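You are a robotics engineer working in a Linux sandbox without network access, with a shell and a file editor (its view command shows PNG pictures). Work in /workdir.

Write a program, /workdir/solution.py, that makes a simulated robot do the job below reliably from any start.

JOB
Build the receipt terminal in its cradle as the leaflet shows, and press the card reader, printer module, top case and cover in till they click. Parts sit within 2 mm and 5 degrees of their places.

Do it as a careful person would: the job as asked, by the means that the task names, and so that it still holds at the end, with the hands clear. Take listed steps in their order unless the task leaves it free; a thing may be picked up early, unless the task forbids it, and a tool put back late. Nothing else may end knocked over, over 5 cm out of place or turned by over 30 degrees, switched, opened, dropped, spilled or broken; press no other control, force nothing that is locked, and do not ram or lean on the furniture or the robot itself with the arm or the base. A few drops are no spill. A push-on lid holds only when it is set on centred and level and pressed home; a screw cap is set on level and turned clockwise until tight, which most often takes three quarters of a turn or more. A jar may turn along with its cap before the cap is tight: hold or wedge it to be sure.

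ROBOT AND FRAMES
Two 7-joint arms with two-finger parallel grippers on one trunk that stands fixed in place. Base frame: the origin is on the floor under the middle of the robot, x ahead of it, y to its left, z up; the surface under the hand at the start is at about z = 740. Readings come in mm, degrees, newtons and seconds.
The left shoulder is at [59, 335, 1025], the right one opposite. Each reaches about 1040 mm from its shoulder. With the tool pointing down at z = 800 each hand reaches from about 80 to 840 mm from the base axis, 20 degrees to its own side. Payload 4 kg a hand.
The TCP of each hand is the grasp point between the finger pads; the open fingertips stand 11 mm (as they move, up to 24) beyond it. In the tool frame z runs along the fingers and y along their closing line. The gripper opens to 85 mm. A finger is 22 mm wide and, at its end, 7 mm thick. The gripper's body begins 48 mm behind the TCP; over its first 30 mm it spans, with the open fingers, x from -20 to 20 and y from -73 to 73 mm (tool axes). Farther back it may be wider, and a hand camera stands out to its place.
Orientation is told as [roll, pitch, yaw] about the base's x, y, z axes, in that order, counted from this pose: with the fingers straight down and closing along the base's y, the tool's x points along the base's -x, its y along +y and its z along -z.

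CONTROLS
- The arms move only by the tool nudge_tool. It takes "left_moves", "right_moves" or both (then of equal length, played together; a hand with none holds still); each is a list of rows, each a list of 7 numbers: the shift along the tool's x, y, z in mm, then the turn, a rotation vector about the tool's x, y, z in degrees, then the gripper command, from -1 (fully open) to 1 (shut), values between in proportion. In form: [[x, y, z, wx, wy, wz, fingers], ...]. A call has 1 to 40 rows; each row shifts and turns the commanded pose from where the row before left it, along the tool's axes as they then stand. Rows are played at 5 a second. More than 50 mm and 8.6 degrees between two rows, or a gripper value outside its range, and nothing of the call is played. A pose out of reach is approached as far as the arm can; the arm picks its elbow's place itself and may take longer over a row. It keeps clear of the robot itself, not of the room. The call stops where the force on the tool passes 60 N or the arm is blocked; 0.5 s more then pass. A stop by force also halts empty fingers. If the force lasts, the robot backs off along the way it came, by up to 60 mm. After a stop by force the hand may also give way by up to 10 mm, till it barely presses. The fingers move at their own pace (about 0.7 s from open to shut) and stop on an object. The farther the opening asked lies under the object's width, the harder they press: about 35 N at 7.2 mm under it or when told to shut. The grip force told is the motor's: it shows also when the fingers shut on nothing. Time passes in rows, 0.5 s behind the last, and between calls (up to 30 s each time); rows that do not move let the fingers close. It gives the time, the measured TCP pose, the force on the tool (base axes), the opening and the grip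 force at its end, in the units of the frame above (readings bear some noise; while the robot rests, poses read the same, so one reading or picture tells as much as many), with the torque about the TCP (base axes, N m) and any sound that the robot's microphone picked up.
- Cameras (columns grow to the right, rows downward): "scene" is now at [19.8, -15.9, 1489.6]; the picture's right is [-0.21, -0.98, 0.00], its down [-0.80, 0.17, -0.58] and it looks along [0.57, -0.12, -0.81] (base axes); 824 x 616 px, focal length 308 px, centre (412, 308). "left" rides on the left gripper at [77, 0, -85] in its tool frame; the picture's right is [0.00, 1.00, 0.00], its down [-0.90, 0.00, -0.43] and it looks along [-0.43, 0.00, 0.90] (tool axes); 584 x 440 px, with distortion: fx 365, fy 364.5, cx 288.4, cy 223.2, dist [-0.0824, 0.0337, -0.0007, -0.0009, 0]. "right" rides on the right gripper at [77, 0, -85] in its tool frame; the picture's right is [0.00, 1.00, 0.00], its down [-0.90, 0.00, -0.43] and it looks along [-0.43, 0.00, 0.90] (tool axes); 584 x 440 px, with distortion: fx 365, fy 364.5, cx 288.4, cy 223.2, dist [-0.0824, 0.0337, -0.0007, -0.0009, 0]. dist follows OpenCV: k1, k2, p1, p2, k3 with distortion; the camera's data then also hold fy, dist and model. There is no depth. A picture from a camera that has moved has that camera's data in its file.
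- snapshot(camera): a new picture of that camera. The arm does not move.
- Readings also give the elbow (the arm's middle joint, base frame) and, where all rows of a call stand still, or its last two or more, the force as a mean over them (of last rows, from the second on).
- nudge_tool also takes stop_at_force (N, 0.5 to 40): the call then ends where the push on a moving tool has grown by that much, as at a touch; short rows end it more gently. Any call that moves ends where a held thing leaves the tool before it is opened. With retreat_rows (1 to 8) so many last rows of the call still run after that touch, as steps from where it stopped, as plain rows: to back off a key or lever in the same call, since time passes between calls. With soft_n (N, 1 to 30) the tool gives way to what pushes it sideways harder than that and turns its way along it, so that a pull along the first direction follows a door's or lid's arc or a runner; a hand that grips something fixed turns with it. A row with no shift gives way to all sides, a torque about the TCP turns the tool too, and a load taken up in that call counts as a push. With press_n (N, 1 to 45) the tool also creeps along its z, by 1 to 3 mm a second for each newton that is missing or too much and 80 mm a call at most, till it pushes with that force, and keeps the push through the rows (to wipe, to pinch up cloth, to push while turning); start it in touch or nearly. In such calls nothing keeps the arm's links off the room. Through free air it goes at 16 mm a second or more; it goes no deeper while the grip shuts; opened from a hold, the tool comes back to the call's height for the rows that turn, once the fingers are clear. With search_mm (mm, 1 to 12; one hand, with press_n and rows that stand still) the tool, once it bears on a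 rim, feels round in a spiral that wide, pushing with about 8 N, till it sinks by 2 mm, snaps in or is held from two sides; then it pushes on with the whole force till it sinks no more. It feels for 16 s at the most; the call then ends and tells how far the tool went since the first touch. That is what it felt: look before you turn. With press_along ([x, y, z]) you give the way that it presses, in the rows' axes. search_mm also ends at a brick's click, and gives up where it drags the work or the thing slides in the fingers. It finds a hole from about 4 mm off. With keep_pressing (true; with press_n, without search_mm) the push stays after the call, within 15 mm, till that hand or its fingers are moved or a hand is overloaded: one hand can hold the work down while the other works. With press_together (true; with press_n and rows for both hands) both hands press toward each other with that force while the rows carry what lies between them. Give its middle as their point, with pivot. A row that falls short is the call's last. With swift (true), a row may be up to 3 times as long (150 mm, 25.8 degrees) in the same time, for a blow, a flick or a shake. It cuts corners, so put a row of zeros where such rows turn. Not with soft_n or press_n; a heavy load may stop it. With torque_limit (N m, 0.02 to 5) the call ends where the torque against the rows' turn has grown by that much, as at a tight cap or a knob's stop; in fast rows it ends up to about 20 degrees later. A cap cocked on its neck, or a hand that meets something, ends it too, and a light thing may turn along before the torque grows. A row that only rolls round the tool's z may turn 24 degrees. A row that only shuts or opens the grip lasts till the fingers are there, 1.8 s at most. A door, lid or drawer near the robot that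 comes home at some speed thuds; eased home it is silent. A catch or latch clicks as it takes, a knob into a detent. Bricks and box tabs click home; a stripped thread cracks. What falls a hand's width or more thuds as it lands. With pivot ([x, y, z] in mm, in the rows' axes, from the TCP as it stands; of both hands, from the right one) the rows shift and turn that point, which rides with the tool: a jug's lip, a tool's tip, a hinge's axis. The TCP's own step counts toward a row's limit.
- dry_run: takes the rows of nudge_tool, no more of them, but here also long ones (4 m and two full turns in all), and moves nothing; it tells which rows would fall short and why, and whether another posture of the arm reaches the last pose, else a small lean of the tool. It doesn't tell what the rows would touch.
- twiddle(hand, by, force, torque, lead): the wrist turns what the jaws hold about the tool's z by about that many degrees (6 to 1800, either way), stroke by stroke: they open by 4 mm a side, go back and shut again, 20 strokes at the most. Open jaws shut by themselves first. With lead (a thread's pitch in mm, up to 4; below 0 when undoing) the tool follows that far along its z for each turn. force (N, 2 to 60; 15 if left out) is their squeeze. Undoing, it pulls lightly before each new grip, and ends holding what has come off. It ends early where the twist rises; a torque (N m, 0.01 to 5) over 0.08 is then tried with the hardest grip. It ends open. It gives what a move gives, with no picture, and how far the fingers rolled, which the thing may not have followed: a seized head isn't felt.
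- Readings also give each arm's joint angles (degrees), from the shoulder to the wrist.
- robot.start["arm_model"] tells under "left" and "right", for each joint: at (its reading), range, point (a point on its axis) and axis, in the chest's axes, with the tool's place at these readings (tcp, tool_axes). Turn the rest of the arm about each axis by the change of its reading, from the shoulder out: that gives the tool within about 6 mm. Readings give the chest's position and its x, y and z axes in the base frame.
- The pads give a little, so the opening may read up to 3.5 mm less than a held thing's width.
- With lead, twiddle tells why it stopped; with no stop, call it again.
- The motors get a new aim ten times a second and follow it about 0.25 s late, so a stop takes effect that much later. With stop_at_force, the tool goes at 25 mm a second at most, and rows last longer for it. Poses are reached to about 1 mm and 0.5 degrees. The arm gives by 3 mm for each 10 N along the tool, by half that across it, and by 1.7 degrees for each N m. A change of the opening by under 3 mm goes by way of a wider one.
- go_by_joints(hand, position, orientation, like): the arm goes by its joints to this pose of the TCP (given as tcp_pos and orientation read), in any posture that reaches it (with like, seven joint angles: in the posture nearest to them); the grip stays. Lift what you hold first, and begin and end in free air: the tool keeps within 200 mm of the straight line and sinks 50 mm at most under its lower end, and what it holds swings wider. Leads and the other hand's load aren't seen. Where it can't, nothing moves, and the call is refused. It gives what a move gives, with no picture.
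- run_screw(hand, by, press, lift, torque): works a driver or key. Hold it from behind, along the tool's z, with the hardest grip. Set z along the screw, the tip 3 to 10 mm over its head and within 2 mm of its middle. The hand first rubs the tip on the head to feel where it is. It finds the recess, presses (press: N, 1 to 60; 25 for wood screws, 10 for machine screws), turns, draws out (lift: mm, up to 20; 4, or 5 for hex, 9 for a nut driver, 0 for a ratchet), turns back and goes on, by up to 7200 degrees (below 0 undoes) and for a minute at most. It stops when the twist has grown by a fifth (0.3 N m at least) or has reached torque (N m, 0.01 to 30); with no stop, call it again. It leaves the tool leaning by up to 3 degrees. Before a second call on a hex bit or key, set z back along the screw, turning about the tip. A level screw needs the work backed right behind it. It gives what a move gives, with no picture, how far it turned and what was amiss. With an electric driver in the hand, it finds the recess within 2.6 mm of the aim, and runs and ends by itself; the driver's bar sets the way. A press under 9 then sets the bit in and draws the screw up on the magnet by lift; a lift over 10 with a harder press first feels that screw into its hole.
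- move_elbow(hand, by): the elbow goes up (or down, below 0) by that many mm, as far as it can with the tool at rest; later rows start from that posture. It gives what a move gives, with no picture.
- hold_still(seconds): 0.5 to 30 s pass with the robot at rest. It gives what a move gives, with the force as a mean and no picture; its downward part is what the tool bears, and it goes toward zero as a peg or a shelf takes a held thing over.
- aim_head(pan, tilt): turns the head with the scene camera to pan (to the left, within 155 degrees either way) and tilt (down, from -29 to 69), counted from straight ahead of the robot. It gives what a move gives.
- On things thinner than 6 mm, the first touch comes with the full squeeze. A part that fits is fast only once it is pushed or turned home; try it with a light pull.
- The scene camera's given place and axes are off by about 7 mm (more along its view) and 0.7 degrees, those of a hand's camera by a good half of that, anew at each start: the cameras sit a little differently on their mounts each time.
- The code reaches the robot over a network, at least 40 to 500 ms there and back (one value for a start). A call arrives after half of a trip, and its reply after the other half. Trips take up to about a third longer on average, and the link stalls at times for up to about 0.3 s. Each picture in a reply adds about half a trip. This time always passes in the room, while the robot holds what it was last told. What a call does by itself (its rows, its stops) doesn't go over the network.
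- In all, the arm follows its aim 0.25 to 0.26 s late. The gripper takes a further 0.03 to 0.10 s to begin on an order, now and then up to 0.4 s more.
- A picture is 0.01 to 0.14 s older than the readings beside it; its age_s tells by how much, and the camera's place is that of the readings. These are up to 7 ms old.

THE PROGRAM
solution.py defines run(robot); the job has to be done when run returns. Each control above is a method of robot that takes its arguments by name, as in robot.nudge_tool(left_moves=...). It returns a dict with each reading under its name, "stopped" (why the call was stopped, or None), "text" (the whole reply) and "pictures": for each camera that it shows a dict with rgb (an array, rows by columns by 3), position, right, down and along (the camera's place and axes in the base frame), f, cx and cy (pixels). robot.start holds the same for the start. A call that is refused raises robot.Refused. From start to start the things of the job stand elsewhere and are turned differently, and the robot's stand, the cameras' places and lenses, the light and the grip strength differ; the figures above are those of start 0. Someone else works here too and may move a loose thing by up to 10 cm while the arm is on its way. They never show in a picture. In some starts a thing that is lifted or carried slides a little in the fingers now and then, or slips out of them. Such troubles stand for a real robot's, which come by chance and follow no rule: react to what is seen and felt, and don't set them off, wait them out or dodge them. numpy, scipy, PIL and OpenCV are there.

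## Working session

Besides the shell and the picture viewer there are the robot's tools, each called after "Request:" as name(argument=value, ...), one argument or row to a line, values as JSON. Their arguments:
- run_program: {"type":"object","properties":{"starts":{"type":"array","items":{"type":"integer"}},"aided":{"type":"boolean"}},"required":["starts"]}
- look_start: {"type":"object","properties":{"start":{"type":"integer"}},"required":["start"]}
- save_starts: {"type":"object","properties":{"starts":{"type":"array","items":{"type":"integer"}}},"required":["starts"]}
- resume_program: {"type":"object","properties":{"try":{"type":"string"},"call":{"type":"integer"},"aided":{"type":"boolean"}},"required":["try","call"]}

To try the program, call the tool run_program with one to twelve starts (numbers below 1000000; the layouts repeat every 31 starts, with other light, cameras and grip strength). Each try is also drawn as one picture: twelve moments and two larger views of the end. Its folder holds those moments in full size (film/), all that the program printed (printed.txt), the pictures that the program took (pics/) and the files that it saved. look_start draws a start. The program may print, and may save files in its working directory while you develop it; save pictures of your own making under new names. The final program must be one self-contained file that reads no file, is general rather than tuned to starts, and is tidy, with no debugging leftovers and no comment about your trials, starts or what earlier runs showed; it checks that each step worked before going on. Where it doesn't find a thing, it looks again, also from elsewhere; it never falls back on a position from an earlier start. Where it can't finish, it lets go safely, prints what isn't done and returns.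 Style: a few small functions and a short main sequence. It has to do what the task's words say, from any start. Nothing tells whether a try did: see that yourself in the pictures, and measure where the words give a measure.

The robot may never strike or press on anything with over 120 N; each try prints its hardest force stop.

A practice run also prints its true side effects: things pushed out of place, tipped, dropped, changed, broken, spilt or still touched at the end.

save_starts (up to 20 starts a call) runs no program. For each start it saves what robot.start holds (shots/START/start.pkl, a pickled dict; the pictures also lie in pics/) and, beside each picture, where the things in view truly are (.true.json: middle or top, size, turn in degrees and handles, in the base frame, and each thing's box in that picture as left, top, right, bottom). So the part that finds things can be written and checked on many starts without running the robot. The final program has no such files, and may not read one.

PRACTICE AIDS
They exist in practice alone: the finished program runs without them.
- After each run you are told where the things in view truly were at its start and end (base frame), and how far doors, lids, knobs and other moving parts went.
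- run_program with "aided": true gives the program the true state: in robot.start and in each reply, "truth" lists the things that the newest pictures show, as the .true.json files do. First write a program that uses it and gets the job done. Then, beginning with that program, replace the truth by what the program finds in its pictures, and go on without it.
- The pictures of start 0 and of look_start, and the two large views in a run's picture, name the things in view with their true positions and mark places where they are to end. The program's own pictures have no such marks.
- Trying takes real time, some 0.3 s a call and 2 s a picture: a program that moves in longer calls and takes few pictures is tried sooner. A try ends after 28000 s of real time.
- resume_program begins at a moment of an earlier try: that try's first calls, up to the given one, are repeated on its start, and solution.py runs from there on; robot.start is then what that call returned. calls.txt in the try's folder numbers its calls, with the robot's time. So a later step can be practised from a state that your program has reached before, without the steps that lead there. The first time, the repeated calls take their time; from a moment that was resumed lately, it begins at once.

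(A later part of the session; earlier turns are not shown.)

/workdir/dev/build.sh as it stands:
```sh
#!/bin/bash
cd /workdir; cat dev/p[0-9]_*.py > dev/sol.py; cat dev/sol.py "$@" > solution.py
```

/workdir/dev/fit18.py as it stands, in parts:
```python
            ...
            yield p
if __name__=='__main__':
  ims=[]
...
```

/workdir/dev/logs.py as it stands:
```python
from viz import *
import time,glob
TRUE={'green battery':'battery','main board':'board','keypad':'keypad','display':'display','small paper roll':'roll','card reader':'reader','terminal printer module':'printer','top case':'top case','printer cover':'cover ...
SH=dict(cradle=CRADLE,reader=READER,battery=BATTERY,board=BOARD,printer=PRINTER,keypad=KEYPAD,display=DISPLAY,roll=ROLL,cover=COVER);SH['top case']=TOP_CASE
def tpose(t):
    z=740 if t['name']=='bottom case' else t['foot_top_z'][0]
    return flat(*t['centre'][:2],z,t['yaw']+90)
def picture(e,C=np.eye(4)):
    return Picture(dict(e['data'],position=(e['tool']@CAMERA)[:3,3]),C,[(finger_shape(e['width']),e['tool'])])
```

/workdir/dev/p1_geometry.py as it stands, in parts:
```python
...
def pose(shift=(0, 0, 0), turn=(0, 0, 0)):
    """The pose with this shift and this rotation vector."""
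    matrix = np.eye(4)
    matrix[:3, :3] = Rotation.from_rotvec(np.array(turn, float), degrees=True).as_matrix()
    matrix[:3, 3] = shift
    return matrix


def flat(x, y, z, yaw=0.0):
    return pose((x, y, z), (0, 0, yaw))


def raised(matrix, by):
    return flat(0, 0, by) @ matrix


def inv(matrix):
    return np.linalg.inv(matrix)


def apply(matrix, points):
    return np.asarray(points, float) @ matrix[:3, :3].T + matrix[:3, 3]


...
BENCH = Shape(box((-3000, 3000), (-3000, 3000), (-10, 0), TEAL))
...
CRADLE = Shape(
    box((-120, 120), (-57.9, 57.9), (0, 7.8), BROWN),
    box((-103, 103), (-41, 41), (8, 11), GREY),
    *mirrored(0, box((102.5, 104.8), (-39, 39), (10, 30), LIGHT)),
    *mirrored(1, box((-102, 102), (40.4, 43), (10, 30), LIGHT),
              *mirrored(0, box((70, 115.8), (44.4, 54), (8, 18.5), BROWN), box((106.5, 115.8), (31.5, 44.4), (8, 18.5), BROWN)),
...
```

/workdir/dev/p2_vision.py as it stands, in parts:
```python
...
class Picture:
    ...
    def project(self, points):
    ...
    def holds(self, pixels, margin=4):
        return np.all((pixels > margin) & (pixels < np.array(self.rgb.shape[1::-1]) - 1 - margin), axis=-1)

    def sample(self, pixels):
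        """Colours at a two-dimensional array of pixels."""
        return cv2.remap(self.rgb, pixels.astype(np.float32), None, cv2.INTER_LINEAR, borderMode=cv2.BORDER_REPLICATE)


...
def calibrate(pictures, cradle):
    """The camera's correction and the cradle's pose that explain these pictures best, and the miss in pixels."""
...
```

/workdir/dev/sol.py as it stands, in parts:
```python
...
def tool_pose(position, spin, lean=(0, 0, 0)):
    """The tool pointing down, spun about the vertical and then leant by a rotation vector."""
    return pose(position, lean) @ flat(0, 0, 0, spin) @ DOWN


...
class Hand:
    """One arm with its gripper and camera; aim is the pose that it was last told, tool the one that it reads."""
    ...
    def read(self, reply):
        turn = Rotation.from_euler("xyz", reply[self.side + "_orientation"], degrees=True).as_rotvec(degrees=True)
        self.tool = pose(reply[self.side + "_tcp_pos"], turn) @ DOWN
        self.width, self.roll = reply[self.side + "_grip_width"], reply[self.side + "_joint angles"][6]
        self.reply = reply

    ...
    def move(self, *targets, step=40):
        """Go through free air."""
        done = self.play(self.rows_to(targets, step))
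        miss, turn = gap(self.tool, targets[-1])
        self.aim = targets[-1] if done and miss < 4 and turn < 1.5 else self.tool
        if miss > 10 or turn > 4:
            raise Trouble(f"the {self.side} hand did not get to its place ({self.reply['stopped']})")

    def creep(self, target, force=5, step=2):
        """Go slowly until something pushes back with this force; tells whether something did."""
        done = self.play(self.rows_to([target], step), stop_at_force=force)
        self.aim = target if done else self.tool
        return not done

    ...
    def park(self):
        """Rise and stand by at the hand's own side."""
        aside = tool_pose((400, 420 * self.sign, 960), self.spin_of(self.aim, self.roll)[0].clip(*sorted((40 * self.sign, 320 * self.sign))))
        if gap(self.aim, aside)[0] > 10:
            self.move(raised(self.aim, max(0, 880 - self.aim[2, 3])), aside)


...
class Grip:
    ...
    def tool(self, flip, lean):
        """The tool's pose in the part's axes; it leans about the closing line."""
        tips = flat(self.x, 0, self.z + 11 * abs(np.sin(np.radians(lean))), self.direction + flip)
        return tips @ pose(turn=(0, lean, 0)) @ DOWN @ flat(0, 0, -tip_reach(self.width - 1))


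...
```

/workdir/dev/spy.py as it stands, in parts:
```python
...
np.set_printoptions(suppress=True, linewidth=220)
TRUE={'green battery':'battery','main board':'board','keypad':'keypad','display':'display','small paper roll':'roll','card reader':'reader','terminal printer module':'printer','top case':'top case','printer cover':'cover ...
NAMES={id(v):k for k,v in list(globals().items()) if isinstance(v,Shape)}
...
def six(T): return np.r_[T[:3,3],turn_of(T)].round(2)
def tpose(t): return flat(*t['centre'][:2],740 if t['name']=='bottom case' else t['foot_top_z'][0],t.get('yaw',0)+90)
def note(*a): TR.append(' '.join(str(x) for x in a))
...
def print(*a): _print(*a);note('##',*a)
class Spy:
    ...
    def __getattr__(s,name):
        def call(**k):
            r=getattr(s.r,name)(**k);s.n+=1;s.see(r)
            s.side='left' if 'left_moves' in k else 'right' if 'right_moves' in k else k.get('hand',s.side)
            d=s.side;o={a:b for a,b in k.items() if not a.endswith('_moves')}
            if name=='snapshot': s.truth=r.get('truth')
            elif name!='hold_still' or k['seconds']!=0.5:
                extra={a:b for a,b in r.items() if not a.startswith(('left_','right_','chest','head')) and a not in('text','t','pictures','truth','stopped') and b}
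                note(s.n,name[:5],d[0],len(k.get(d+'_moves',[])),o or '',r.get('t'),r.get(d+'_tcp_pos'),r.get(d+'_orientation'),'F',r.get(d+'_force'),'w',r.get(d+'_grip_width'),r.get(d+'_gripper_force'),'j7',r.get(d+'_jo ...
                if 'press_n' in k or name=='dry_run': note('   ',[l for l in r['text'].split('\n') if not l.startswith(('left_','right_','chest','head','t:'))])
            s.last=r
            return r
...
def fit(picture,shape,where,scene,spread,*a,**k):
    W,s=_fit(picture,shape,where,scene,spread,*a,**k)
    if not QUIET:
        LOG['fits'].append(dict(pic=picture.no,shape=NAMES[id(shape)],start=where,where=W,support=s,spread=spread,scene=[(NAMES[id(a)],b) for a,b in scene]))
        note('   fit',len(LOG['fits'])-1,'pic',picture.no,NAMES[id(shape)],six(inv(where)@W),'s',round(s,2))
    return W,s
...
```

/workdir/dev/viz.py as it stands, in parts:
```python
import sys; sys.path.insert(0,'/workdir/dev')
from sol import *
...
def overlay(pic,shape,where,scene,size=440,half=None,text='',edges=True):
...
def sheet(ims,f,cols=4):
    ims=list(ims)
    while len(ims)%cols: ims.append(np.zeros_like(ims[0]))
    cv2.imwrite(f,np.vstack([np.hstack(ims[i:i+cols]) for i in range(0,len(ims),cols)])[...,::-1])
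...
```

```bash
cd /workdir; sed -n '/## reader left/,/## battery left/p;/## printer left/,/## keypad left/p;/## display left/,$p' runs/008_start11/trace.txt | grep -v '^##' | sed "s/the force on the tool changed by as much as was asked.*got/FORCE/; s/{'stop_at_force': \([0-9]*\)}/sf\1/; s/'taken': \[[^]]*\]//" | cut -c1-190 | grep -v ' pic [0-9]* \(left\|right\).*None'
```

```text
64 nudge l 4  106.8 [596.6, -57.9, 816.9] [-0.1, 0.1, -98.7] F [-1.1, 0.5, 0.0] w 52.2 0.3 j7 -102.9  {"left joints allow a turn about the tool's z of": [310.0, -80.0]}
66 pic 20 left [596.6 -57.9 816.7] F [-0.02, -0.1, 0.01]
   fit 0 pic 20 READER [-0.07  0.24  0.    0.    0.   -0.32] s 0.97
67 nudge l 2  110.7 [597.2, -58.4, 780.1] [-0.1, 0.1, -99.2] F [0.3, -0.7, -0.2] w 40.2 0.1 j7 -101.9  {"left joints allow a turn about the tool's z of": [310.0, -80.0]}
68 nudge l 6 sf8 112.8 [597.6, -59.5, 768.3] [-0.1, 0.1, -99.2] F [0.1, 0.1, -0.6] w 40.2 0.0 j7 -101.8  {"left joints allow a turn about the tool's z of": [310.0, -80.0]}
69 nudge l 1  114.0 [597.7, -59.5, 768.6] [-0.1, 0.1, -99.2] F [-0.1, 0.0, 0.4] w 28.0 36.5 j7 -101.8  {"left joints allow a turn about the tool's z of": [310.0, -80.0]}
71 pic 21 left [597.6 -59.4 768.6] F [0.32, -0.1, 0.68]
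   fit 1 pic 21 READER [-0.43  0.1   0.    0.    0.    0.04] s 0.91
72 nudge l 4  117.5 [597.8, -59.2, 816.4] [-0.1, 0.1, -99.2] F [0.1, 0.0, 0.4] w 28.0 35.8 j7 -102.9  {"left joints allow a turn about the tool's z of": [310.0, -80.0]}
73 nudge l 22  122.8 [518.0, 60.8, 815.7] [-0.2, 0.1, 90.2] F [-0.4, 0.0, -0.3] w 28.0 36.0 j7 54.2  {"left joints allow a turn about the tool's z of": [160.0, -280.0]}
74 nudge l 7 sf5 125.1 [518.7, 59.7, 790.9] [-0.2, 0.1, 89.9] F [0.4, -1.0, -0.1] w 28.0 36.1 j7 54.0  {"left joints allow a turn about the tool's z of": [160.0, -280.0]}
76 pic 22 left [518.6  59.3 790.6] F [-0.11, 0.38, 0.11]
   fit 2 pic 22 READER [ 0.19 -0.05  0.62  0.99 -0.    0.11] s 0.97
   fit 3 pic 22 READER [0.16 0.34 0.   0.   0.   0.21] s 0.92
   fit 4 pic 22 CRADLE [ 0.1  -0.3   0.    0.    0.    0.09] s 0.85
77 nudge l 3 sf5 128.8 [518.5, 60.4, 785.5] [-0.2, 0.1, 89.9] F [0.0, 0.4, -0.2] w 28.0 35.6 j7 54.0  {"left joints allow a turn about the tool's z of": [160.0, -280.0]}
78 nudge l 11 sf6 131.2 [519.2, 60.0, 782.9] [-0.2, 0.1, 89.9] F [-0.5, 0.7, 1.1] w 28.0 36.0 j7 53.9 stopped in row 8 (left hand): FORCE"}
80 pic 23 left [519.2  60.  782.9] F [0.11, 0.06, 1.16]
81 nudge l 11 sf30 136.0 [520.1, 59.1, 779.0] [-1.1, 0.2, 89.8] F [-4.5, 4.1, 25.3] w 28.6 35.8 j7 53.5  {"left joints allow a turn about the tool's z of": [160.0, -280.0]}
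left joints allow a turn about the tool's z of: [160.0, -280.0]
chest position: [-0.5, 0.1, 1024.8]
chest axes: [[1.0, 0.0, 0.0006], [0.0, 1.0, 0.0], [-0.0006, 0.0, 1.0]]
head pan, tilt: [3.1, 56.4]
83 pic 24 left [520.6  59.1 779. ] F [-4.7, 3.46, 25.04]
84 nudge l 1  139.5 [522.8, 59.2, 779.8] [-1.3, 0.2, 89.8] F [2.1, -0.1, 2.2] w 36.4 0.1 j7 53.4  {"left joints allow a turn about the tool's z of": [160.0, -280.0]}
85 nudge l 5  141.3 [518.3, 61.0, 802.7] [-0.1, 0.3, 89.8] F [0.4, 0.7, 0.2] w 36.4 0.1 j7 54.2  {"left joints allow a turn about the tool's z of": [160.0, -280.0]}
86 nudge l 1  142.8 [518.2, 61.0, 803.1] [-0.1, 0.2, 89.8] F [-0.3, 0.0, 0.2] w 84.8 0.0 j7 54.2  {"left joints allow a turn about the tool's z of": [160.0, -280.0]}
88 pic 25 left [518.2  61.  803. ] F [0.07, -0.24, 0.23]
   fit 5 pic 25 READER [ 2.5   0.43  0.    0.    0.   -0.23] s 0.75
133 nudge l 22  221.0 [635.6, 239.4, 830.6] [0.2, -0.4, 173.0] F [-0.4, 0.2, 0.2] w 85.3 0.1 j7 2.5  {"left joints allow a turn about the tool's z of": [210.0, -210.0]}
135 pic 36 left [635.5 239.1 830.9] F [-0.08, -0.03, -0.31]
   fit 18 pic 36 PRINTER [1.06 0.34 0.   0.   0.   0.12] s 0.62
136 nudge l 2  224.2 [635.3, 237.7, 796.0] [0.1, -0.4, 172.8] F [-0.5, -0.7, -1.6] w 78.2 0.1 j7 2.7  {"left joints allow a turn about the tool's z of": [210.0, -210.0]}
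137 nudge l 7 sf8 226.4 [636.0, 238.1, 781.2] [0.1, -0.4, 172.8] F [-0.4, 0.1, 0.2] w 78.2 0.0 j7 2.8  {"left joints allow a turn about the tool's z of": [210.0, -210.0]}
138 nudge l 1  228.2 [636.1, 238.3, 782.1] [0.1, -0.3, 172.8] F [0.2, 0.3, 0.0] w 70.8 35.5 j7 2.7  {"left joints allow a turn about the tool's z of": [210.0, -210.0]}
140 pic 37 left [636.1 238.3 782.1] F [0.03, -0.11, 0.3]
   fit 19 pic 37 PRINTER [-0.71 -0.71  0.    0.    0.   -0.21] s 0.57
141 nudge l 4  231.7 [637.0, 237.8, 830.6] [0.1, -0.3, 172.8] F [-0.3, 0.1, -0.6] w 70.8 35.6 j7 2.2  {"left joints allow a turn about the tool's z of": [210.0, -210.0]}
142 nudge l 7  234.1 [665.6, 59.1, 829.2] [0.1, -0.6, 179.7] F [-0.3, 0.0, 0.0] w 70.8 35.5 j7 -19.9  {"left joints allow a turn about the tool's z of": [210.0, -170.0]}
143 nudge l 2 sf5 235.3 [665.3, 59.2, 823.3] [0.0, -0.6, 179.7] F [-0.1, 0.3, -0.9] w 70.8 35.8 j7 -19.8  {"left joints allow a turn about the tool's z of": [210.0, -170.0]}
145 pic 38 left [665.5  59.2 823.8] F [0.25, -0.08, -0.49]
   fit 20 pic 38 PRINTER [ 0.87  0.04  0.65 -0.22 -0.6   0.06] s 0.61
   fit 21 pic 38 PRINTER [ 0.12  0.2   0.   -0.   -0.   -0.03] s 0.56
   fit 22 pic 38 CRADLE [-0.25  0.38  0.    0.    0.   -0.02] s 0.79
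146 nudge l 3 sf5 239.2 [666.5, 59.3, 818.6] [0.0, -0.6, 179.7] F [-0.5, 0.5, -1.1] w 70.8 35.4 j7 -19.8  {"left joints allow a turn about the tool's z of": [210.0, -170.0]}
147 nudge l 31 sf6 246.1 [666.0, 59.7, 793.1] [0.1, -0.3, 179.7] F [-0.4, -0.2, -1.1] w 70.8 35.5 j7 -19.4 stopped in row 31 (left hand): FORCE"}
149 pic 39 left [666.   59.7 793.1] F [-0.73, 0.2, -0.7]
150 nudge l 11 sf30 251.3 [666.1, 59.5, 793.0] [0.1, 0.0, 179.8] F [-4.9, 1.6, 0.6] w 70.8 36.0 j7 -19.6 stopped in row 11 (left hand): FORCE"}
head pan, tilt: [3.1, 56.4]
stopped in row 11 (left hand): FORCE
152 pic 40 left [666.1  59.5 793. ] F [-4.04, 1.4, 0.82]
153 nudge l 1  254.9 [666.2, 59.5, 793.2] [0.1, 0.0, 179.8] F [-0.3, -0.3, 0.4] w 78.2 0.0 j7 -19.6  {"left joints allow a turn about the tool's z of": [220.0, -170.0]}
154 nudge l 5  256.8 [666.4, 59.4, 832.9] [0.1, 0.0, 179.8] F [-0.1, 0.4, -0.1] w 78.2 0.1 j7 -19.9  {"left joints allow a turn about the tool's z of": [210.0, -170.0]}
155 nudge l 1  258.0 [666.4, 59.5, 833.0] [0.1, 0.0, 179.8] F [0.4, 0.0, -0.9] w 84.8 0.1 j7 -19.9  {"left joints allow a turn about the tool's z of": [210.0, -170.0]}
157 pic 41 left [666.4  59.5 833. ] F [0.09, -0.16, 0.0]
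   fit 23 pic 41 PRINTER [-0.89 -0.68  0.    0.    0.    0.09] s 0.56
180 nudge l 4  295.1 [401.0, 144.9, 816.2] [-0.2, 0.0, 121.3] F [0.4, 0.6, 0.6] w 85.3 0.0 j7 23.0  {"left joints allow a turn about the tool's z of": [210.0, -270.0]}
182 pic 47 left [401.3 144.6 815.9] F [0.16, -0.07, 0.21]
   fit 30 pic 47 DISPLAY [ 0.19  0.21  0.    0.    0.   -0.36] s 0.9
183 nudge l 3  298.4 [400.8, 144.8, 770.2] [-0.1, -0.2, 120.6] F [-0.4, -0.2, -1.0] w 85.3 0.1 j7 22.3  {"left joints allow a turn about the tool's z of": [210.0, -270.0]}
184 nudge l 8 sf8 300.8 [399.8, 143.5, 755.2] [-0.2, -0.1, 120.6] F [0.2, 0.5, 0.3] w 85.3 0.1 j7 21.6  {"left joints allow a turn about the tool's z of": [210.0, -270.0]}
185 nudge l 1  302.7 [400.1, 143.4, 755.6] [-0.1, -0.1, 120.6] F [0.1, 0.9, -0.7] w 75.8 35.3 j7 21.7  {"left joints allow a turn about the tool's z of": [210.0, -270.0]}
187 pic 48 left [400.1 143.4 755.6] F [-0.33, -0.03, 0.13]
   fit 31 pic 48 DISPLAY [-0.02  0.64  0.    0.    0.    0.01] s 0.86
188 nudge l 5  306.5 [399.9, 143.6, 816.0] [-0.1, -0.1, 120.6] F [-0.9, -1.1, -1.0] w 75.8 35.5 j7 23.0  {"left joints allow a turn about the tool's z of": [210.0, -270.0]}
189 nudge l 8  309.0 [594.4, 59.5, 814.7] [-0.2, -0.1, 179.7] F [0.2, 0.8, -1.4] w 75.8 34.6 j7 -21.9  {"left joints allow a turn about the tool's z of": [230.0, -180.0]}
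190 nudge l 3 sf5 310.6 [592.9, 59.2, 805.2] [-0.3, 0.0, 179.7] F [-0.1, -0.7, -0.4] w 75.8 35.3 j7 -21.9  {"left joints allow a turn about the tool's z of": [230.0, -180.0]}
192 pic 49 left [593.   59.2 805.5] F [-0.11, 0.2, -0.18]
   fit 32 pic 49 DISPLAY [-0.07  0.02 -0.2  -0.13 -0.   -0.06] s 0.82
   fit 33 pic 49 DISPLAY [ 0.08  0.03  0.   -0.   -0.   -0.13] s 0.81
   fit 34 pic 49 CRADLE [ 0.85 -0.05  0.    0.    0.   -0.16] s 0.66
193 nudge l 3 sf5 314.3 [595.0, 60.3, 801.4] [0.2, -0.1, -179.8] F [0.1, -0.3, -0.4] w 75.8 35.3 j7 -21.8  {"left joints allow a turn about the tool's z of": [230.0, -180.0]}
194 nudge l 15 sf6 317.2 [594.3, 60.2, 797.4] [0.2, -0.1, -179.9] F [-0.8, 0.2, 0.4] w 75.8 35.6 j7 -21.7 stopped in row 10 (left hand): FORCE"}
196 pic 50 left [594.6  60.4 797.8] F [-0.62, 0.15, 0.14]
197 nudge l 1  320.2 [594.7, 60.3, 797.9] [0.2, -0.1, -179.9] F [0.9, -0.2, -0.6] w 83.0 0.0 j7 -21.7  {"left joints allow a turn about the tool's z of": [230.0, -180.0]}
198 nudge l 5  322.1 [593.7, 60.3, 837.9] [0.2, 0.0, -179.9] F [-1.0, -0.5, -0.4] w 83.0 0.2 j7 -22.1  {"left joints allow a turn about the tool's z of": [230.0, -180.0]}
199 nudge l 1  323.1 [593.7, 60.4, 837.7] [0.2, -0.1, -179.9] F [1.5, -0.2, 0.3] w 83.0 0.0 j7 -22.1  {"left joints allow a turn about the tool's z of": [230.0, -180.0]}
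201 pic 51 left [593.7  60.4 837.7] F [-0.06, -0.04, 0.09]
   fit 35 pic 51 DISPLAY [-1.03 -0.58  0.    0.    0.   -0.01] s 0.88
202 nudge l 9  327.9 [391.3, -218.1, 830.9] [-0.1, 0.3, -133.1] F [0.5, -0.3, -0.6] w 83.0 0.0 j7 -96.4  {"left joints allow a turn about the tool's z of": [300.0, -90.0]}
204 pic 52 left [ 391.3 -217.9  830.9] F [-0.22, -0.14, -0.22]
   fit 36 pic 52 TOP_CASE [-0.09  0.3   0.    0.    0.   -0.1 ] s 0.83
205 nudge l 3  331.4 [392.3, -217.5, 789.8] [-0.1, 0.1, -133.2] F [-0.2, 0.1, 0.3] w 83.0 0.1 j7 -95.4  {"left joints allow a turn about the tool's z of": [310.0, -90.0]}
206 nudge l 10 sf8 334.2 [391.6, -217.1, 771.6] [-0.1, 0.1, -133.2] F [-0.7, -0.6, 0.6] w 83.0 0.0 j7 -95.2  {"left joints allow a turn about the tool's z of": [310.0, -90.0]}
207 nudge l 1  336.0 [391.7, -217.2, 772.2] [-0.2, 0.1, -133.2] F [-0.4, 0.4, 3.2] w 77.9 35.8 j7 -95.3  {"left joints allow a turn about the tool's z of": [310.0, -90.0]}
209 pic 53 left [ 391.7 -217.2  772.2] F [0.18, -0.29, 2.59]
   fit 37 pic 53 TOP_CASE [-0.05 -0.94  0.    0.    0.   -0.06] s 0.65
210 nudge l 5  339.8 [390.5, -218.1, 832.3] [0.0, 0.1, -133.3] F [0.5, -0.2, -0.6] w 77.9 35.9 j7 -96.2  {"left joints allow a turn about the tool's z of": [300.0, -90.0]}
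211 nudge l 29  346.7 [552.1, 60.4, 831.5] [-0.2, 0.2, 0.0] F [0.1, 0.2, 0.4] w 77.9 35.6 j7 128.7  {"left joints allow a turn about the tool's z of": [60.0, -360.0]}
212 nudge l 2 sf5 347.9 [552.2, 60.1, 827.5] [-0.2, 0.2, -0.4] F [0.0, -0.2, -0.7] w 77.9 35.2 j7 129.0  {"left joints allow a turn about the tool's z of": [60.0, -360.0]}
214 pic 54 left [552.3  60.1 828. ] F [-0.03, 0.03, -0.4]
   fit 38 pic 54 TOP_CASE [ 0.1  -0.1   0.3  -0.04 -0.18 -0.01] s 0.73
   fit 39 pic 54 TOP_CASE [ 0.22 -0.1   0.    0.   -0.    0.03] s 0.71
   fit 40 pic 54 CRADLE [-0.24 -0.37  0.    0.    0.   -0.09] s 0.76
215 nudge l 3 sf5 352.2 [551.9, 60.3, 822.4] [-0.2, 0.2, -0.4] F [0.6, -0.6, 0.0] w 77.9 35.9 j7 128.8  {"left joints allow a turn about the tool's z of": [60.0, -360.0]}
216 nudge l 25 sf6 357.9 [552.5, 59.9, 802.3] [-0.2, 0.1, -0.5] F [0.5, -0.3, 1.3] w 77.9 35.8 j7 128.0 stopped in row 24 (left hand): FORCE"}
218 pic 55 left [552.5  59.9 802.3] F [-0.09, -0.14, 0.4]
219 nudge l 11 sf30 363.0 [552.6, 59.6, 802.1] [-0.2, -0.1, -0.4] F [-1.1, -0.1, -0.1] w 77.9 35.6 j7 127.7 stopped in row 11 (left hand): FORCE"}
head pan, tilt: [3.1, 56.4]
stopped in row 11 (left hand): FORCE
221 pic 56 left [552.5  59.6 802.1] F [-0.5, 0.21, 0.03]
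222 nudge l 1  366.0 [552.5, 59.9, 802.1] [-0.2, -0.1, 0.1] F [0.5, 0.4, 0.0] w 85.3 0.0 j7 127.3  {"left joints allow a turn about the tool's z of": [60.0, -360.0]}
223 nudge l 5  367.8 [551.8, 60.1, 841.8] [-0.2, -0.1, 0.1] F [-0.5, 0.1, 0.2] w 85.3 0.1 j7 128.6  {"left joints allow a turn about the tool's z of": [60.0, -360.0]}
224 nudge l 1  368.8 [551.9, 60.0, 841.8] [-0.2, -0.1, 0.1] F [0.4, 1.0, 0.1] w 85.3 0.0 j7 128.6  {"left joints allow a turn about the tool's z of": [60.0, -360.0]}
226 pic 57 left [551.9  60.  841.8] F [0.14, 0.11, 0.12]
   fit 41 pic 57 TOP_CASE [0.86 0.2  0.   0.   0.   0.09] s 0.8
227 nudge l 33  378.6 [608.5, 358.0, 854.3] [-0.3, 0.1, -98.8] F [0.7, -0.8, -0.4] w 81.3 0.0 j7 -61.9  {"left joints allow a turn about the tool's z of": [290.0, -140.0]}
229 pic 58 left [608.5 358.  854.4] F [-0.07, 0.12, -0.05]
   fit 42 pic 58 ROLL [-0.27 -0.15  0.    0.    0.   -0.1 ] s 0.95
230 nudge l 3  382.1 [609.9, 360.4, 797.3] [-0.3, 0.1, -98.7] F [-1.0, 0.1, 0.0] w 69.3 0.1 j7 -59.2  {"left joints allow a turn about the tool's z of": [290.0, -140.0]}
231 nudge l 8 sf8 384.5 [608.7, 359.5, 781.0] [-0.3, 0.1, -98.7] F [0.2, -0.8, 0.0] w 69.3 0.1 j7 -58.8  {"left joints allow a turn about the tool's z of": [290.0, -140.0]}
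232 nudge l 1  386.4 [609.6, 359.6, 782.1] [-0.2, 0.1, -98.8] F [-0.9, 0.0, 2.4] w 56.6 35.8 j7 -58.8  {"left joints allow a turn about the tool's z of": [290.0, -140.0]}
234 pic 59 left [609.6 359.6 782.1] F [0.04, 0.05, 2.37]
   fit 43 pic 59 ROLL [ 0.07 -1.31  0.    0.    0.   -0.12] s 0.95
235 nudge l 5  390.2 [609.2, 359.1, 854.6] [-0.2, 0.2, -98.8] F [0.8, 0.1, -0.1] w 56.6 35.7 j7 -61.2  {"left joints allow a turn about the tool's z of": [290.0, -140.0]}
236 nudge l 33  397.6 [672.5, 62.5, 853.8] [0.1, 0.4, 0.5] F [-0.1, -0.1, -0.6] w 56.6 35.6 j7 144.4  {"left joints allow a turn about the tool's z of": [30.0, -350.0]}
237 nudge l 7 sf5 399.8 [672.7, 61.7, 829.1] [0.0, 0.4, 0.7] F [-0.1, 1.1, -0.1] w 56.6 35.7 j7 143.7  {"left joints allow a turn about the tool's z of": [40.0, -350.0]}
239 pic 60 left [672.7  61.6 829.2] F [0.01, -0.28, -0.41]
   fit 44 pic 60 ROLL [-0.78 -0.29  1.08  0.12  0.35  0.1 ] s 1.0
   fit 45 pic 60 ROLL [-0.1  -0.32  0.    0.    0.    0.06] s 1.0
   fit 46 pic 60 CRADLE [-0.31  0.31  0.    0.    0.    0.05] s 0.82
240 nudge l 3 sf5 403.3 [672.9, 60.3, 825.8] [-0.5, -0.1, 0.2] F [-0.5, -0.1, -0.6] w 56.6 35.8 j7 143.8  {"left joints allow a turn about the tool's z of": [40.0, -350.0]}
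241 nudge l 27 sf6 409.5 [672.0, 59.6, 803.2] [-0.4, 0.0, 0.2] F [-0.3, -1.0, 1.1] w 56.6 35.7 j7 143.3 stopped in row 27 (left hand): FORCE"}
243 pic 61 left [672.   59.6 803.2] F [-0.14, -0.14, 0.66]
244 nudge l 1  412.6 [672.0, 59.6, 803.1] [-0.4, 0.0, 0.2] F [0.2, 0.7, 0.2] w 64.0 0.0 j7 143.3  {"left joints allow a turn about the tool's z of": [40.0, -350.0]}
245 nudge l 5  414.5 [672.1, 59.5, 843.2] [-0.4, -0.1, 0.2] F [-0.1, 0.1, -0.7] w 64.0 0.0 j7 144.1  {"left joints allow a turn about the tool's z of": [30.0, -350.0]}
246 nudge l 1  415.7 [672.0, 59.9, 843.4] [-0.4, -0.1, 0.2] F [-0.3, -1.1, -0.8] w 84.6 0.2 j7 144.1  {"left joints allow a turn about the tool's z of": [30.0, -350.0]}
248 pic 62 left [671.9  59.8 843.4] F [-0.06, 0.04, 0.08]
   fit 47 pic 62 ROLL [-3.46  0.35  0.    0.    0.   -0.05] s 0.85
249 nudge l 13  422.1 [403.8, 420.4, 959.8] [-0.1, -0.1, 39.9] F [0.2, -0.5, -0.7] w 84.6 0.1 j7 145.5  {"left joints allow a turn about the tool's z of": [100.0, -340.0]}
250 nudge r 23  427.6 [703.4, -178.5, 863.1] [-0.2, -9.1, -97.9] F [-1.0, 0.9, -0.1] w 56.5 0.1 j7 61.9  {"right joints allow a turn about the tool's z of": [250.0, -120.0]}
252 pic 63 right [ 703.4 -179.   863.2] F [-0.04, -0.09, 0.0]
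   fit 48 pic 63 COVER [-0.13  0.1   0.    0.    0.    0.27] s 0.88
253 nudge r 3  430.9 [702.7, -178.4, 805.3] [-0.1, -9.1, -97.6] F [-0.1, 0.1, 1.1] w 44.6 0.0 j7 60.6  {"right joints allow a turn about the tool's z of": [260.0, -120.0]}
254 nudge r 8 sf8 433.3 [703.0, -178.9, 789.3] [-0.1, -9.1, -97.6] F [-0.5, -0.5, 0.1] w 43.9 0.1 j7 60.4  {"right joints allow a turn about the tool's z of": [260.0, -120.0]}
255 nudge r 1  434.6 [703.1, -179.3, 789.5] [-0.1, -9.1, -97.6] F [-0.1, 0.0, 0.6] w 32.3 35.5 j7 60.4  {"right joints allow a turn about the tool's z of": [260.0, -120.0]}
257 pic 64 right [ 703.  -179.3  789.5] F [0.29, -0.41, 0.5]
   fit 49 pic 64 COVER [-0.07  1.45  0.    0.    0.    0.14] s 0.67
258 nudge r 5  438.4 [704.1, -180.0, 863.7] [-0.1, -9.0, -97.6] F [-0.1, -0.9, -0.7] w 32.3 35.8 j7 62.2  {"right joints allow a turn about the tool's z of": [250.0, -120.0]}
259 nudge r 13  442.5 [663.8, 57.3, 861.6] [-0.2, -9.3, -0.2] F [-0.1, 0.2, -0.4] w 32.3 36.0 j7 134.8  {"right joints allow a turn about the tool's z of": [330.0, -40.0]}
260 nudge r 3 sf5 443.9 [663.1, 57.4, 850.4] [-0.2, -9.2, -0.2] F [0.8, 0.0, -1.1] w 32.3 35.7 j7 134.4  {"right joints allow a turn about the tool's z of": [330.0, -40.0]}
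262 pic 65 right [663.1  57.7 850.9] F [0.08, -0.08, -0.07]
   fit 50 pic 65 COVER [ 0.62  0.14  1.09  0.09 -1.72 -0.  ] s 0.79
   fit 51 pic 65 COVER [ 0.07 -0.08  0.   -0.   -0.   -0.08] s 0.61
   fit 52 pic 65 CRADLE [-0.46 -0.19  0.    0.    0.    0.24] s 0.92
263 nudge r 4 sf5 447.6 [661.2, 60.8, 844.8] [-0.2, -9.3, 0.2] F [0.1, 0.2, 0.2] w 32.3 35.9 j7 134.3  {"right joints allow a turn about the tool's z of": [330.0, -40.0]}
264 nudge r 31 sf6 451.7 [661.7, 60.6, 834.7] [-0.1, -9.0, 0.2] F [0.5, -0.3, 0.8] w 32.3 35.6 j7 134.3 stopped in row 16 (right hand): FORCE"}
266 pic 66 right [661.7  60.6 834.7] F [0.3, 0.05, 0.88]
267 nudge r 11 sf30 456.6 [664.4, 60.7, 830.7] [0.1, -8.9, 0.1] F [1.4, -1.0, 16.1] w 32.3 36.3 j7 134.6  {"right joints allow a turn about the tool's z of": [340.0, -50.0]}
chest position: [-0.3, 0.0, 1024.8]
chest axes: [[1.0, 0.0, 0.0003], [0.0, 1.0, 0.0001], [-0.0003, -0.0001, 1.0]]
head pan, tilt: [3.1, 56.4]
269 pic 67 right [664.5  60.8 830.5] F [1.27, -1.66, 17.09]
270 nudge r 1  460.2 [664.4, 60.5, 829.6] [0.1, -8.9, 0.1] F [0.2, 0.0, -0.5] w 39.9 0.1 j7 134.6  {"right joints allow a turn about the tool's z of": [330.0, -40.0]}
271 nudge r 5  462.0 [662.5, 60.5, 855.4] [0.1, -8.9, 0.2] F [0.3, 0.7, 0.2] w 39.9 0.1 j7 135.2  {"right joints allow a turn about the tool's z of": [330.0, -40.0]}
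272 nudge r 1  463.5 [662.6, 60.2, 855.1] [0.1, -8.9, 0.1] F [-0.3, -0.1, 0.6] w 85.0 0.1 j7 135.2  {"right joints allow a turn about the tool's z of": [330.0, -40.0]}
274 pic 68 right [662.6  60.2 855.1] F [-0.09, 0.02, -0.07]
   fit 53 pic 68 COVER [-2.12 -2.38  0.    0.    0.    0.29] s 0.19
275 nudge r 15  470.0 [399.7, -421.2, 959.1] [-0.1, 0.1, -39.8] F [-0.2, 0.5, 0.1] w 85.0 0.1 j7 148.5  {"right joints allow a turn about the tool's z of": [340.0, -30.0]}
```

View /workdir/runs/008_start11/film.png

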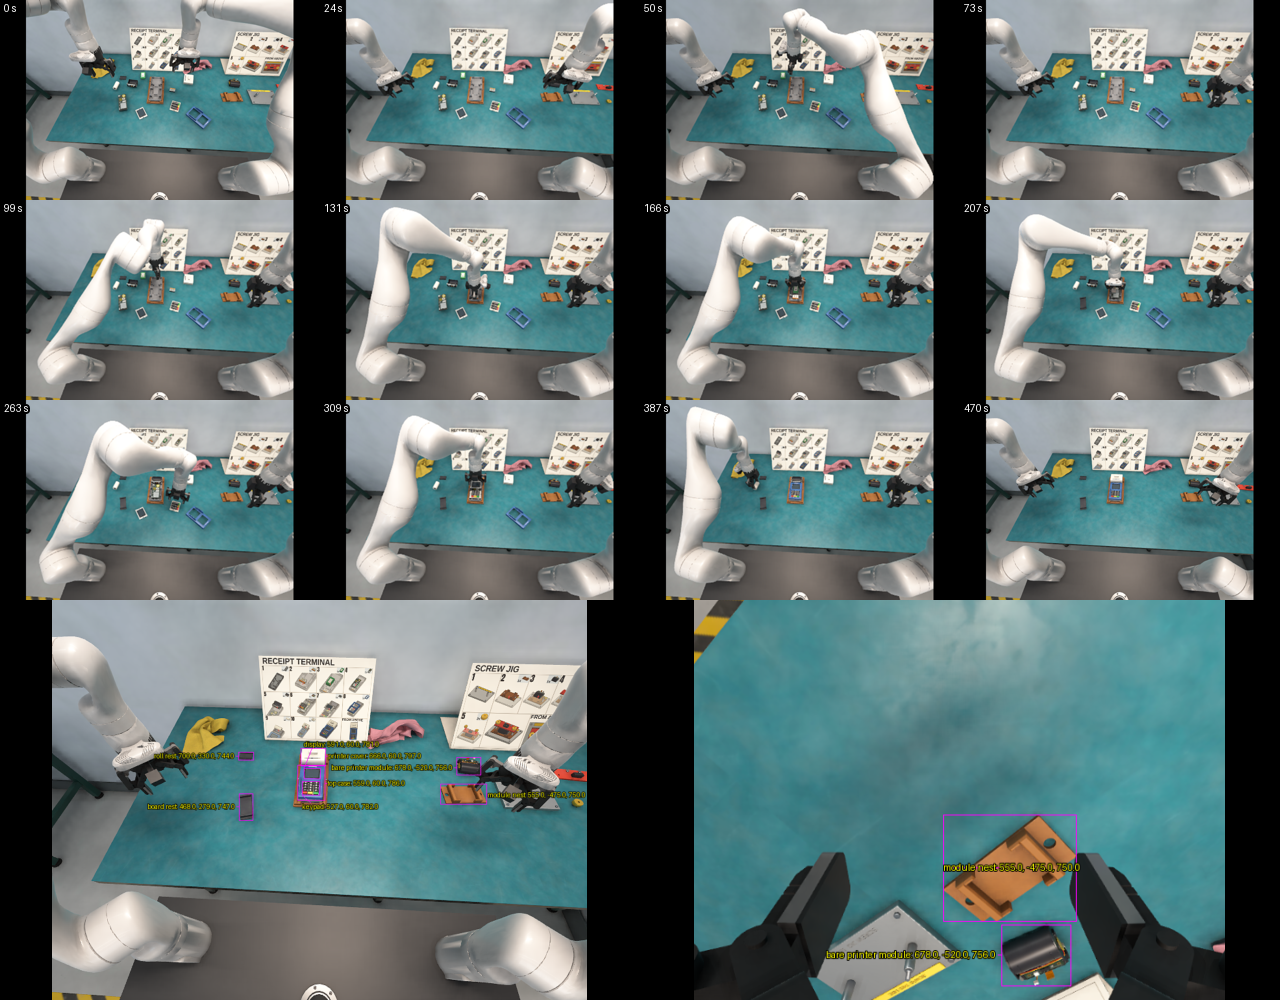

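```bash
cd /workdir; grep -i 'click\|sound\|heard' runs/008_start11/trace.txt | cut -c1-10,250-700 | head; grep '^\(147\|150\|219\) ' runs/008_start11/trace.txt | cut -c150-900; grep -i 'click\|sound' runs/008_start11/calls.txt | head -5; cat > dev/show.py <<'E'
import sys; sys.path.insert(0,'/workdir/dev')
from logs import *
import sol
def load(run):
    f=glob.glob(f'/workdir/runs/{run}*/log.pkl')[0];L=pickle.load(open(f,'rb'))
    for e in L['pics']: e['data']['rgb']=cv2.imdecode(e['data']['rgb'],1)
    return L
def fitview(L,k,size=500,edges=True,half=None):
    f=L['fits'][k];e=L['pics'][f['pic']];p=picture(e,e['C'])
    return overlay(p,getattr(sol,f['shape']),f['where'],[(getattr(sol,a),b) for a,b in f['scene']],size,half,f"fit{k} pic{f['pic']} s{f['support']:.2f}",edges)
def picview(L,k,size=500,crop=440):
    im=L['pics'][k]['data']['rgb'][220-crop//2:220+crop//2,292-crop//2:292+crop//2][::-1,::-1]
    im=cv2.resize(im,(size,size),interpolation=cv2.INTER_CUBIC);cv2.putText(im,f'pic{k}',(4,16),0,.5,(255,255,0),1);return im
if __name__=='__main__':
    L=load(sys.argv[1]);ims=[]
    for a in sys.argv[2:]:
        ims.append(fitview(L,int(a[1:])) if a[0]=='f' else fitview(L,int(a[1:]),edges=False) if a[0]=='g' else picview(L,int(a[1:]),crop=440 if a[0]=='p' else 300))
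    sheet(ims,'/workdir/v/a.png',min(4,len(ims)) if len(ims)!=6 else 3)
E
python dev/show.py 008 f3 q23 q24 q25 p65 p66 p67 p68
```

```text
147 nudge s line, as far along as the tool got {"left joints allow a turn about the tool's z of": [220.0, -170.0], 'heard': 'snap', 'stopped in row 31 (left hand)': "the force on the tool changed by as much as was asked; the commanded pose now lies on the row's line, as far along as the tool got"}
216 nudge ine, as far along as the tool got {"left joints allow a turn about the tool's z of": [60.0, -360.0], 'heard': 'snap', 'stopped in row 24 (left hand)': "the force on the tool changed by as much as was asked; the commanded pose now lies on the row's line, as far along as the tool got"}
and): the force on the tool changed by as much as was asked; the commanded pose now lies on the row's line, as far along as the tool got {"left joints allow a turn about the tool's z of": [220.0, -170.0], 'heard': 'snap', 'stopped in row 31 (left hand)': "the force on the tool changed by as much as was asked; the commanded pose now lies on the row's line, as far along as the tool got"}
d): the force on the tool changed by as much as was asked; the commanded pose now lies on the row's line, as far along as the tool got {"left joints allow a turn about the tool's z of": [220.0, -170.0], 'stopped in row 11 (left hand)': "the force on the tool changed by as much as was asked; the commanded pose now lies on the row's line, as far along as the tool got"}
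hand): the force on the tool changed by as much as was asked; the commanded pose now lies on the row's line, as far along as the tool got {"left joints allow a turn about the tool's z of": [60.0, -360.0], 'stopped in row 11 (left hand)': "the force on the tool changed by as much as was asked; the commanded pose now lies on the row's line, as far along as the tool got"}
```

View /workdir/v/a.png

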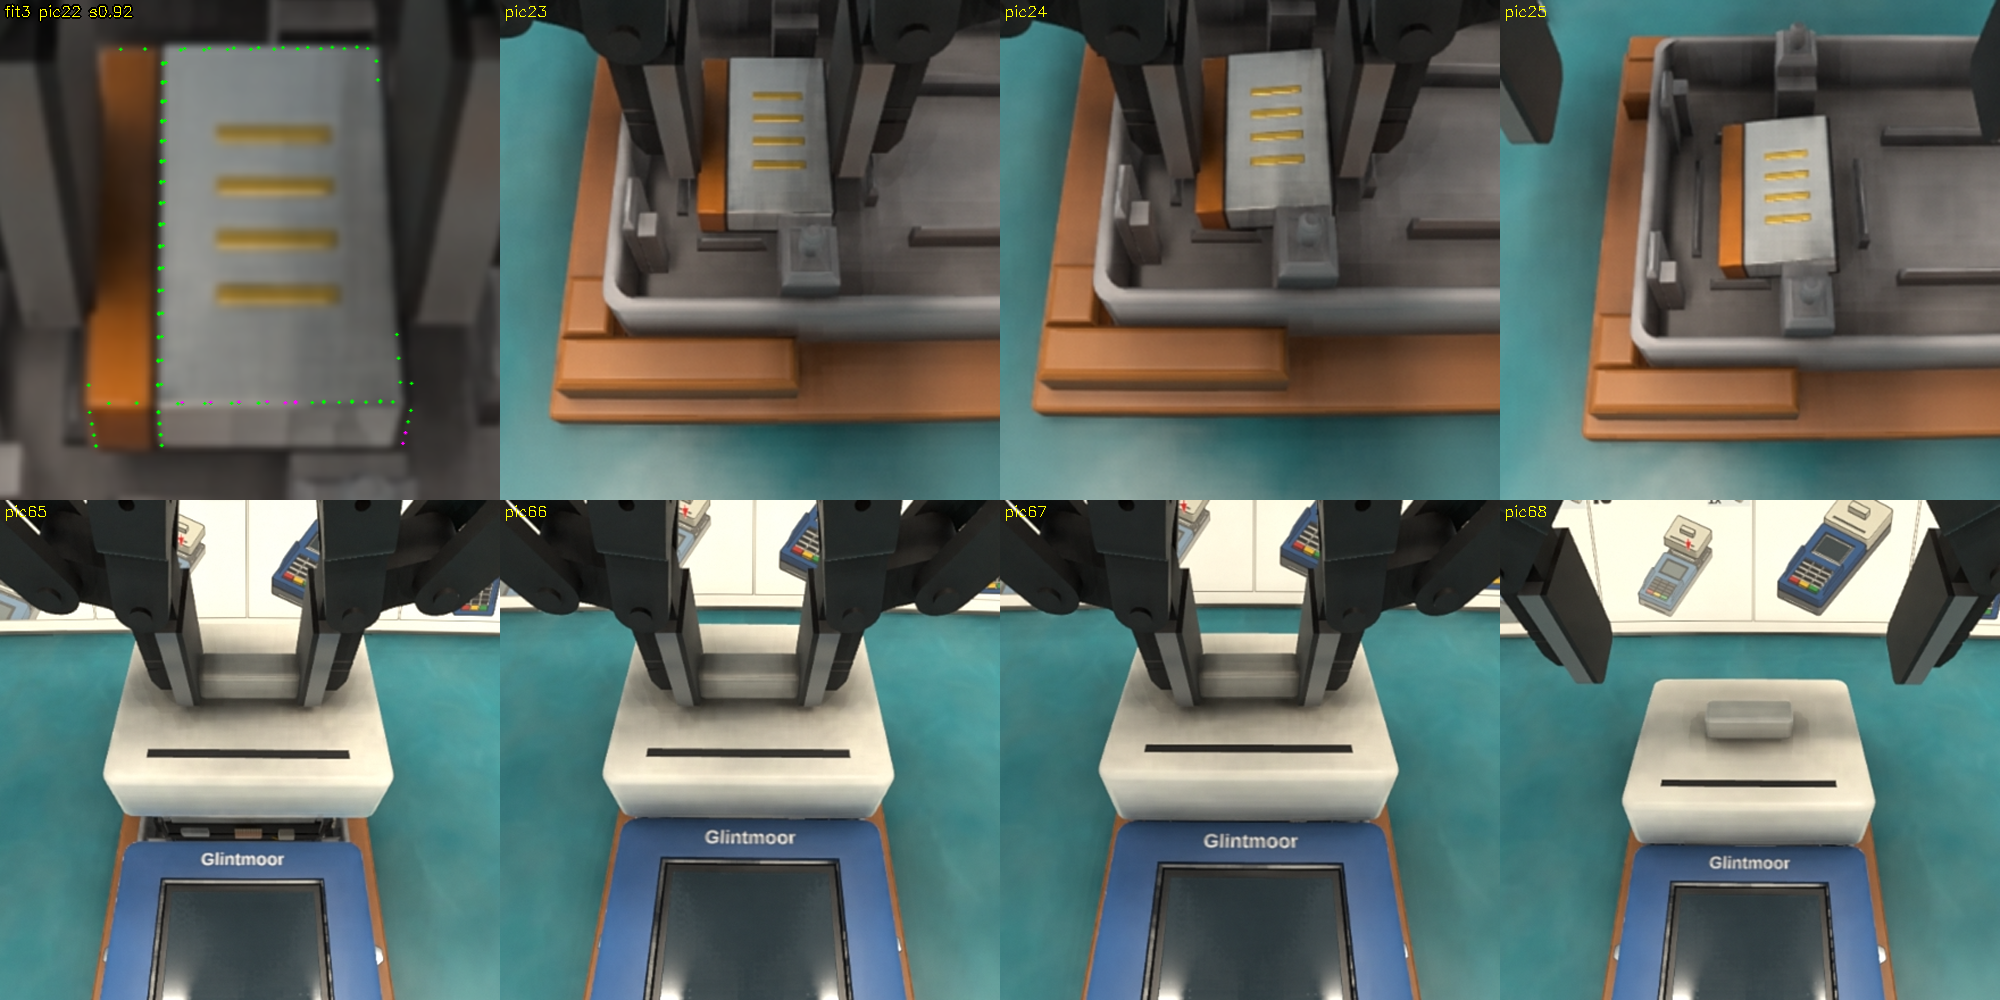

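```bash
cd /workdir; python - <<'E'
s=open('dev/spy.py').read()
a=s.index("                extra={");b=s.index("                if 'press_n' in k")
s=s[:a]+'''                st=r.get('stopped') or ''
                note(s.n,d[0],len(k.get(d+'_moves',[])) or name,*[f'{a[:6]}={b}' for a,b in o.items()],*r.get(d+'_tcp_pos',[]),'|',*r.get(d+'_orientation',[]),'F',*r.get(d+'_force',[]),'w',r.get(d+'_grip_width'),'FORCE' if 'as was asked' in st else st,r.get('heard',''))
'''+s[b:]
s=s.replace("if not l.startswith(('left_','right_','chest','head','t:'))","if not l.startswith(('left','right','chest','head','t:'))")
open('dev/spy.py','w').write(s)
E
cat > dev/t_fine.py <<'E'


def main(robot):
    hands=[Hand(robot,'left'),Hand(robot,'right')]
    for h in hands:
        hands[1-hands.index(h)].park()
        for x,y,spin,lean in((520,60,90,0),(700,-40,0,-15)):
            T=tool_pose((x,y*h.sign,850),spin*h.sign,(0,lean,0))
            for mode in range(4):
                h.move(flat(-60,80*(-1)**mode,40)@T,raised(T,20));h.aim=raised(T,20)
                out=[];off=np.zeros(3)
                for k in range(7):
                    goal=raised(T,12-2*k)
                    h.creep(pose(off)@goal,5,(2,2,.5,.25)[mode])
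                    if mode==3: h.read(robot.hold_still(seconds=0.5))
                    e=h.tool[:3,3]-goal[:3,3];out.append(f'{e[0]:4.1f},{e[1]:4.1f}')
                    if mode: off-=e*(.7,.7,0)
                print(h.side[0],x,mode,' '.join(out),'off',off.round(1)[:2],six(inv(goal)@h.tool)[2:])
E
bash dev/build.sh dev/spy.py dev/t_fine.py; cat > /tmp/g.py <<'E'
import sys; sys.path.insert(0,'dev')
from show import *
V=[]
for s in (6,10):
  L=pickle.load(open(f'runs/007_start{s}/log.pkl','rb'));T=tpose(L['truth']['bottom case']);sc=[(BENCH,T)]
  for side in ('left','right'):
    P=[picture(e) for e in L['log'] if e['tag']=='cal' and e['side']==side]
    C,W,err=calibrate(P,T);V+=[(p,fit(p,CRADLE,W,sc,(.3,.3,0,0,0,.2))[0],sc) for p in P]
L=load('008');T=flat(595,60,740);sc=[(BENCH,T)]
for side in ('left','right'):
    P=[picture(e) for e in L['pics'][8:20] if e['side']==side]
    C,W,err=calibrate(P,T);print(six(inv(T)@W));V+=[(p,fit(p,CRADLE,W,sc,(.3,.3,0,0,0,.2))[0],sc) for p in P]
pickle.dump(V,open('/tmp/V.pkl','wb'))
def stack(x0,x1,y0,y1,z,res=.1):
    X,Y=np.meshgrid(np.arange(x0,x1,res),np.arange(y1,y0,-res));S=[]
    for p,W,sc in V:
        px=p.project(apply(W,np.dstack([X,Y,0*X+z])));im=p.sample(px).mean(2)
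        if p.holds(px).all() and np.percentile(im,20)>45: S.append(im/np.median(im))
    im=(np.median(S,0)*260-120).clip(0,255).astype(np.uint8);im=cv2.cvtColor(im,cv2.COLOR_GRAY2RGB)
    for x in range(int(x0),int(x1)):
        if x%5==0: cv2.line(im,(int((x-x0)/res),0),(int((x-x0)/res),8),(255,255,0));cv2.putText(im,str(x),(int((x-x0)/res)-12,22),0,.4,(255,255,0))
    cv2.putText(im,f'z{z} n{len(S)}',(5,40),0,.5,(255,0,0));return im
sheet([stack(-105,-45,-32,32,z) for z in (11,14)]+[stack(-105,-45,-32,32,30)],'v/a.png',3)
E
python /tmp/g.py
```

```text
[ 0.26 -0.04  0.    0.    0.   -0.13]
[0.18 0.   0.   0.   0.   0.17]
```

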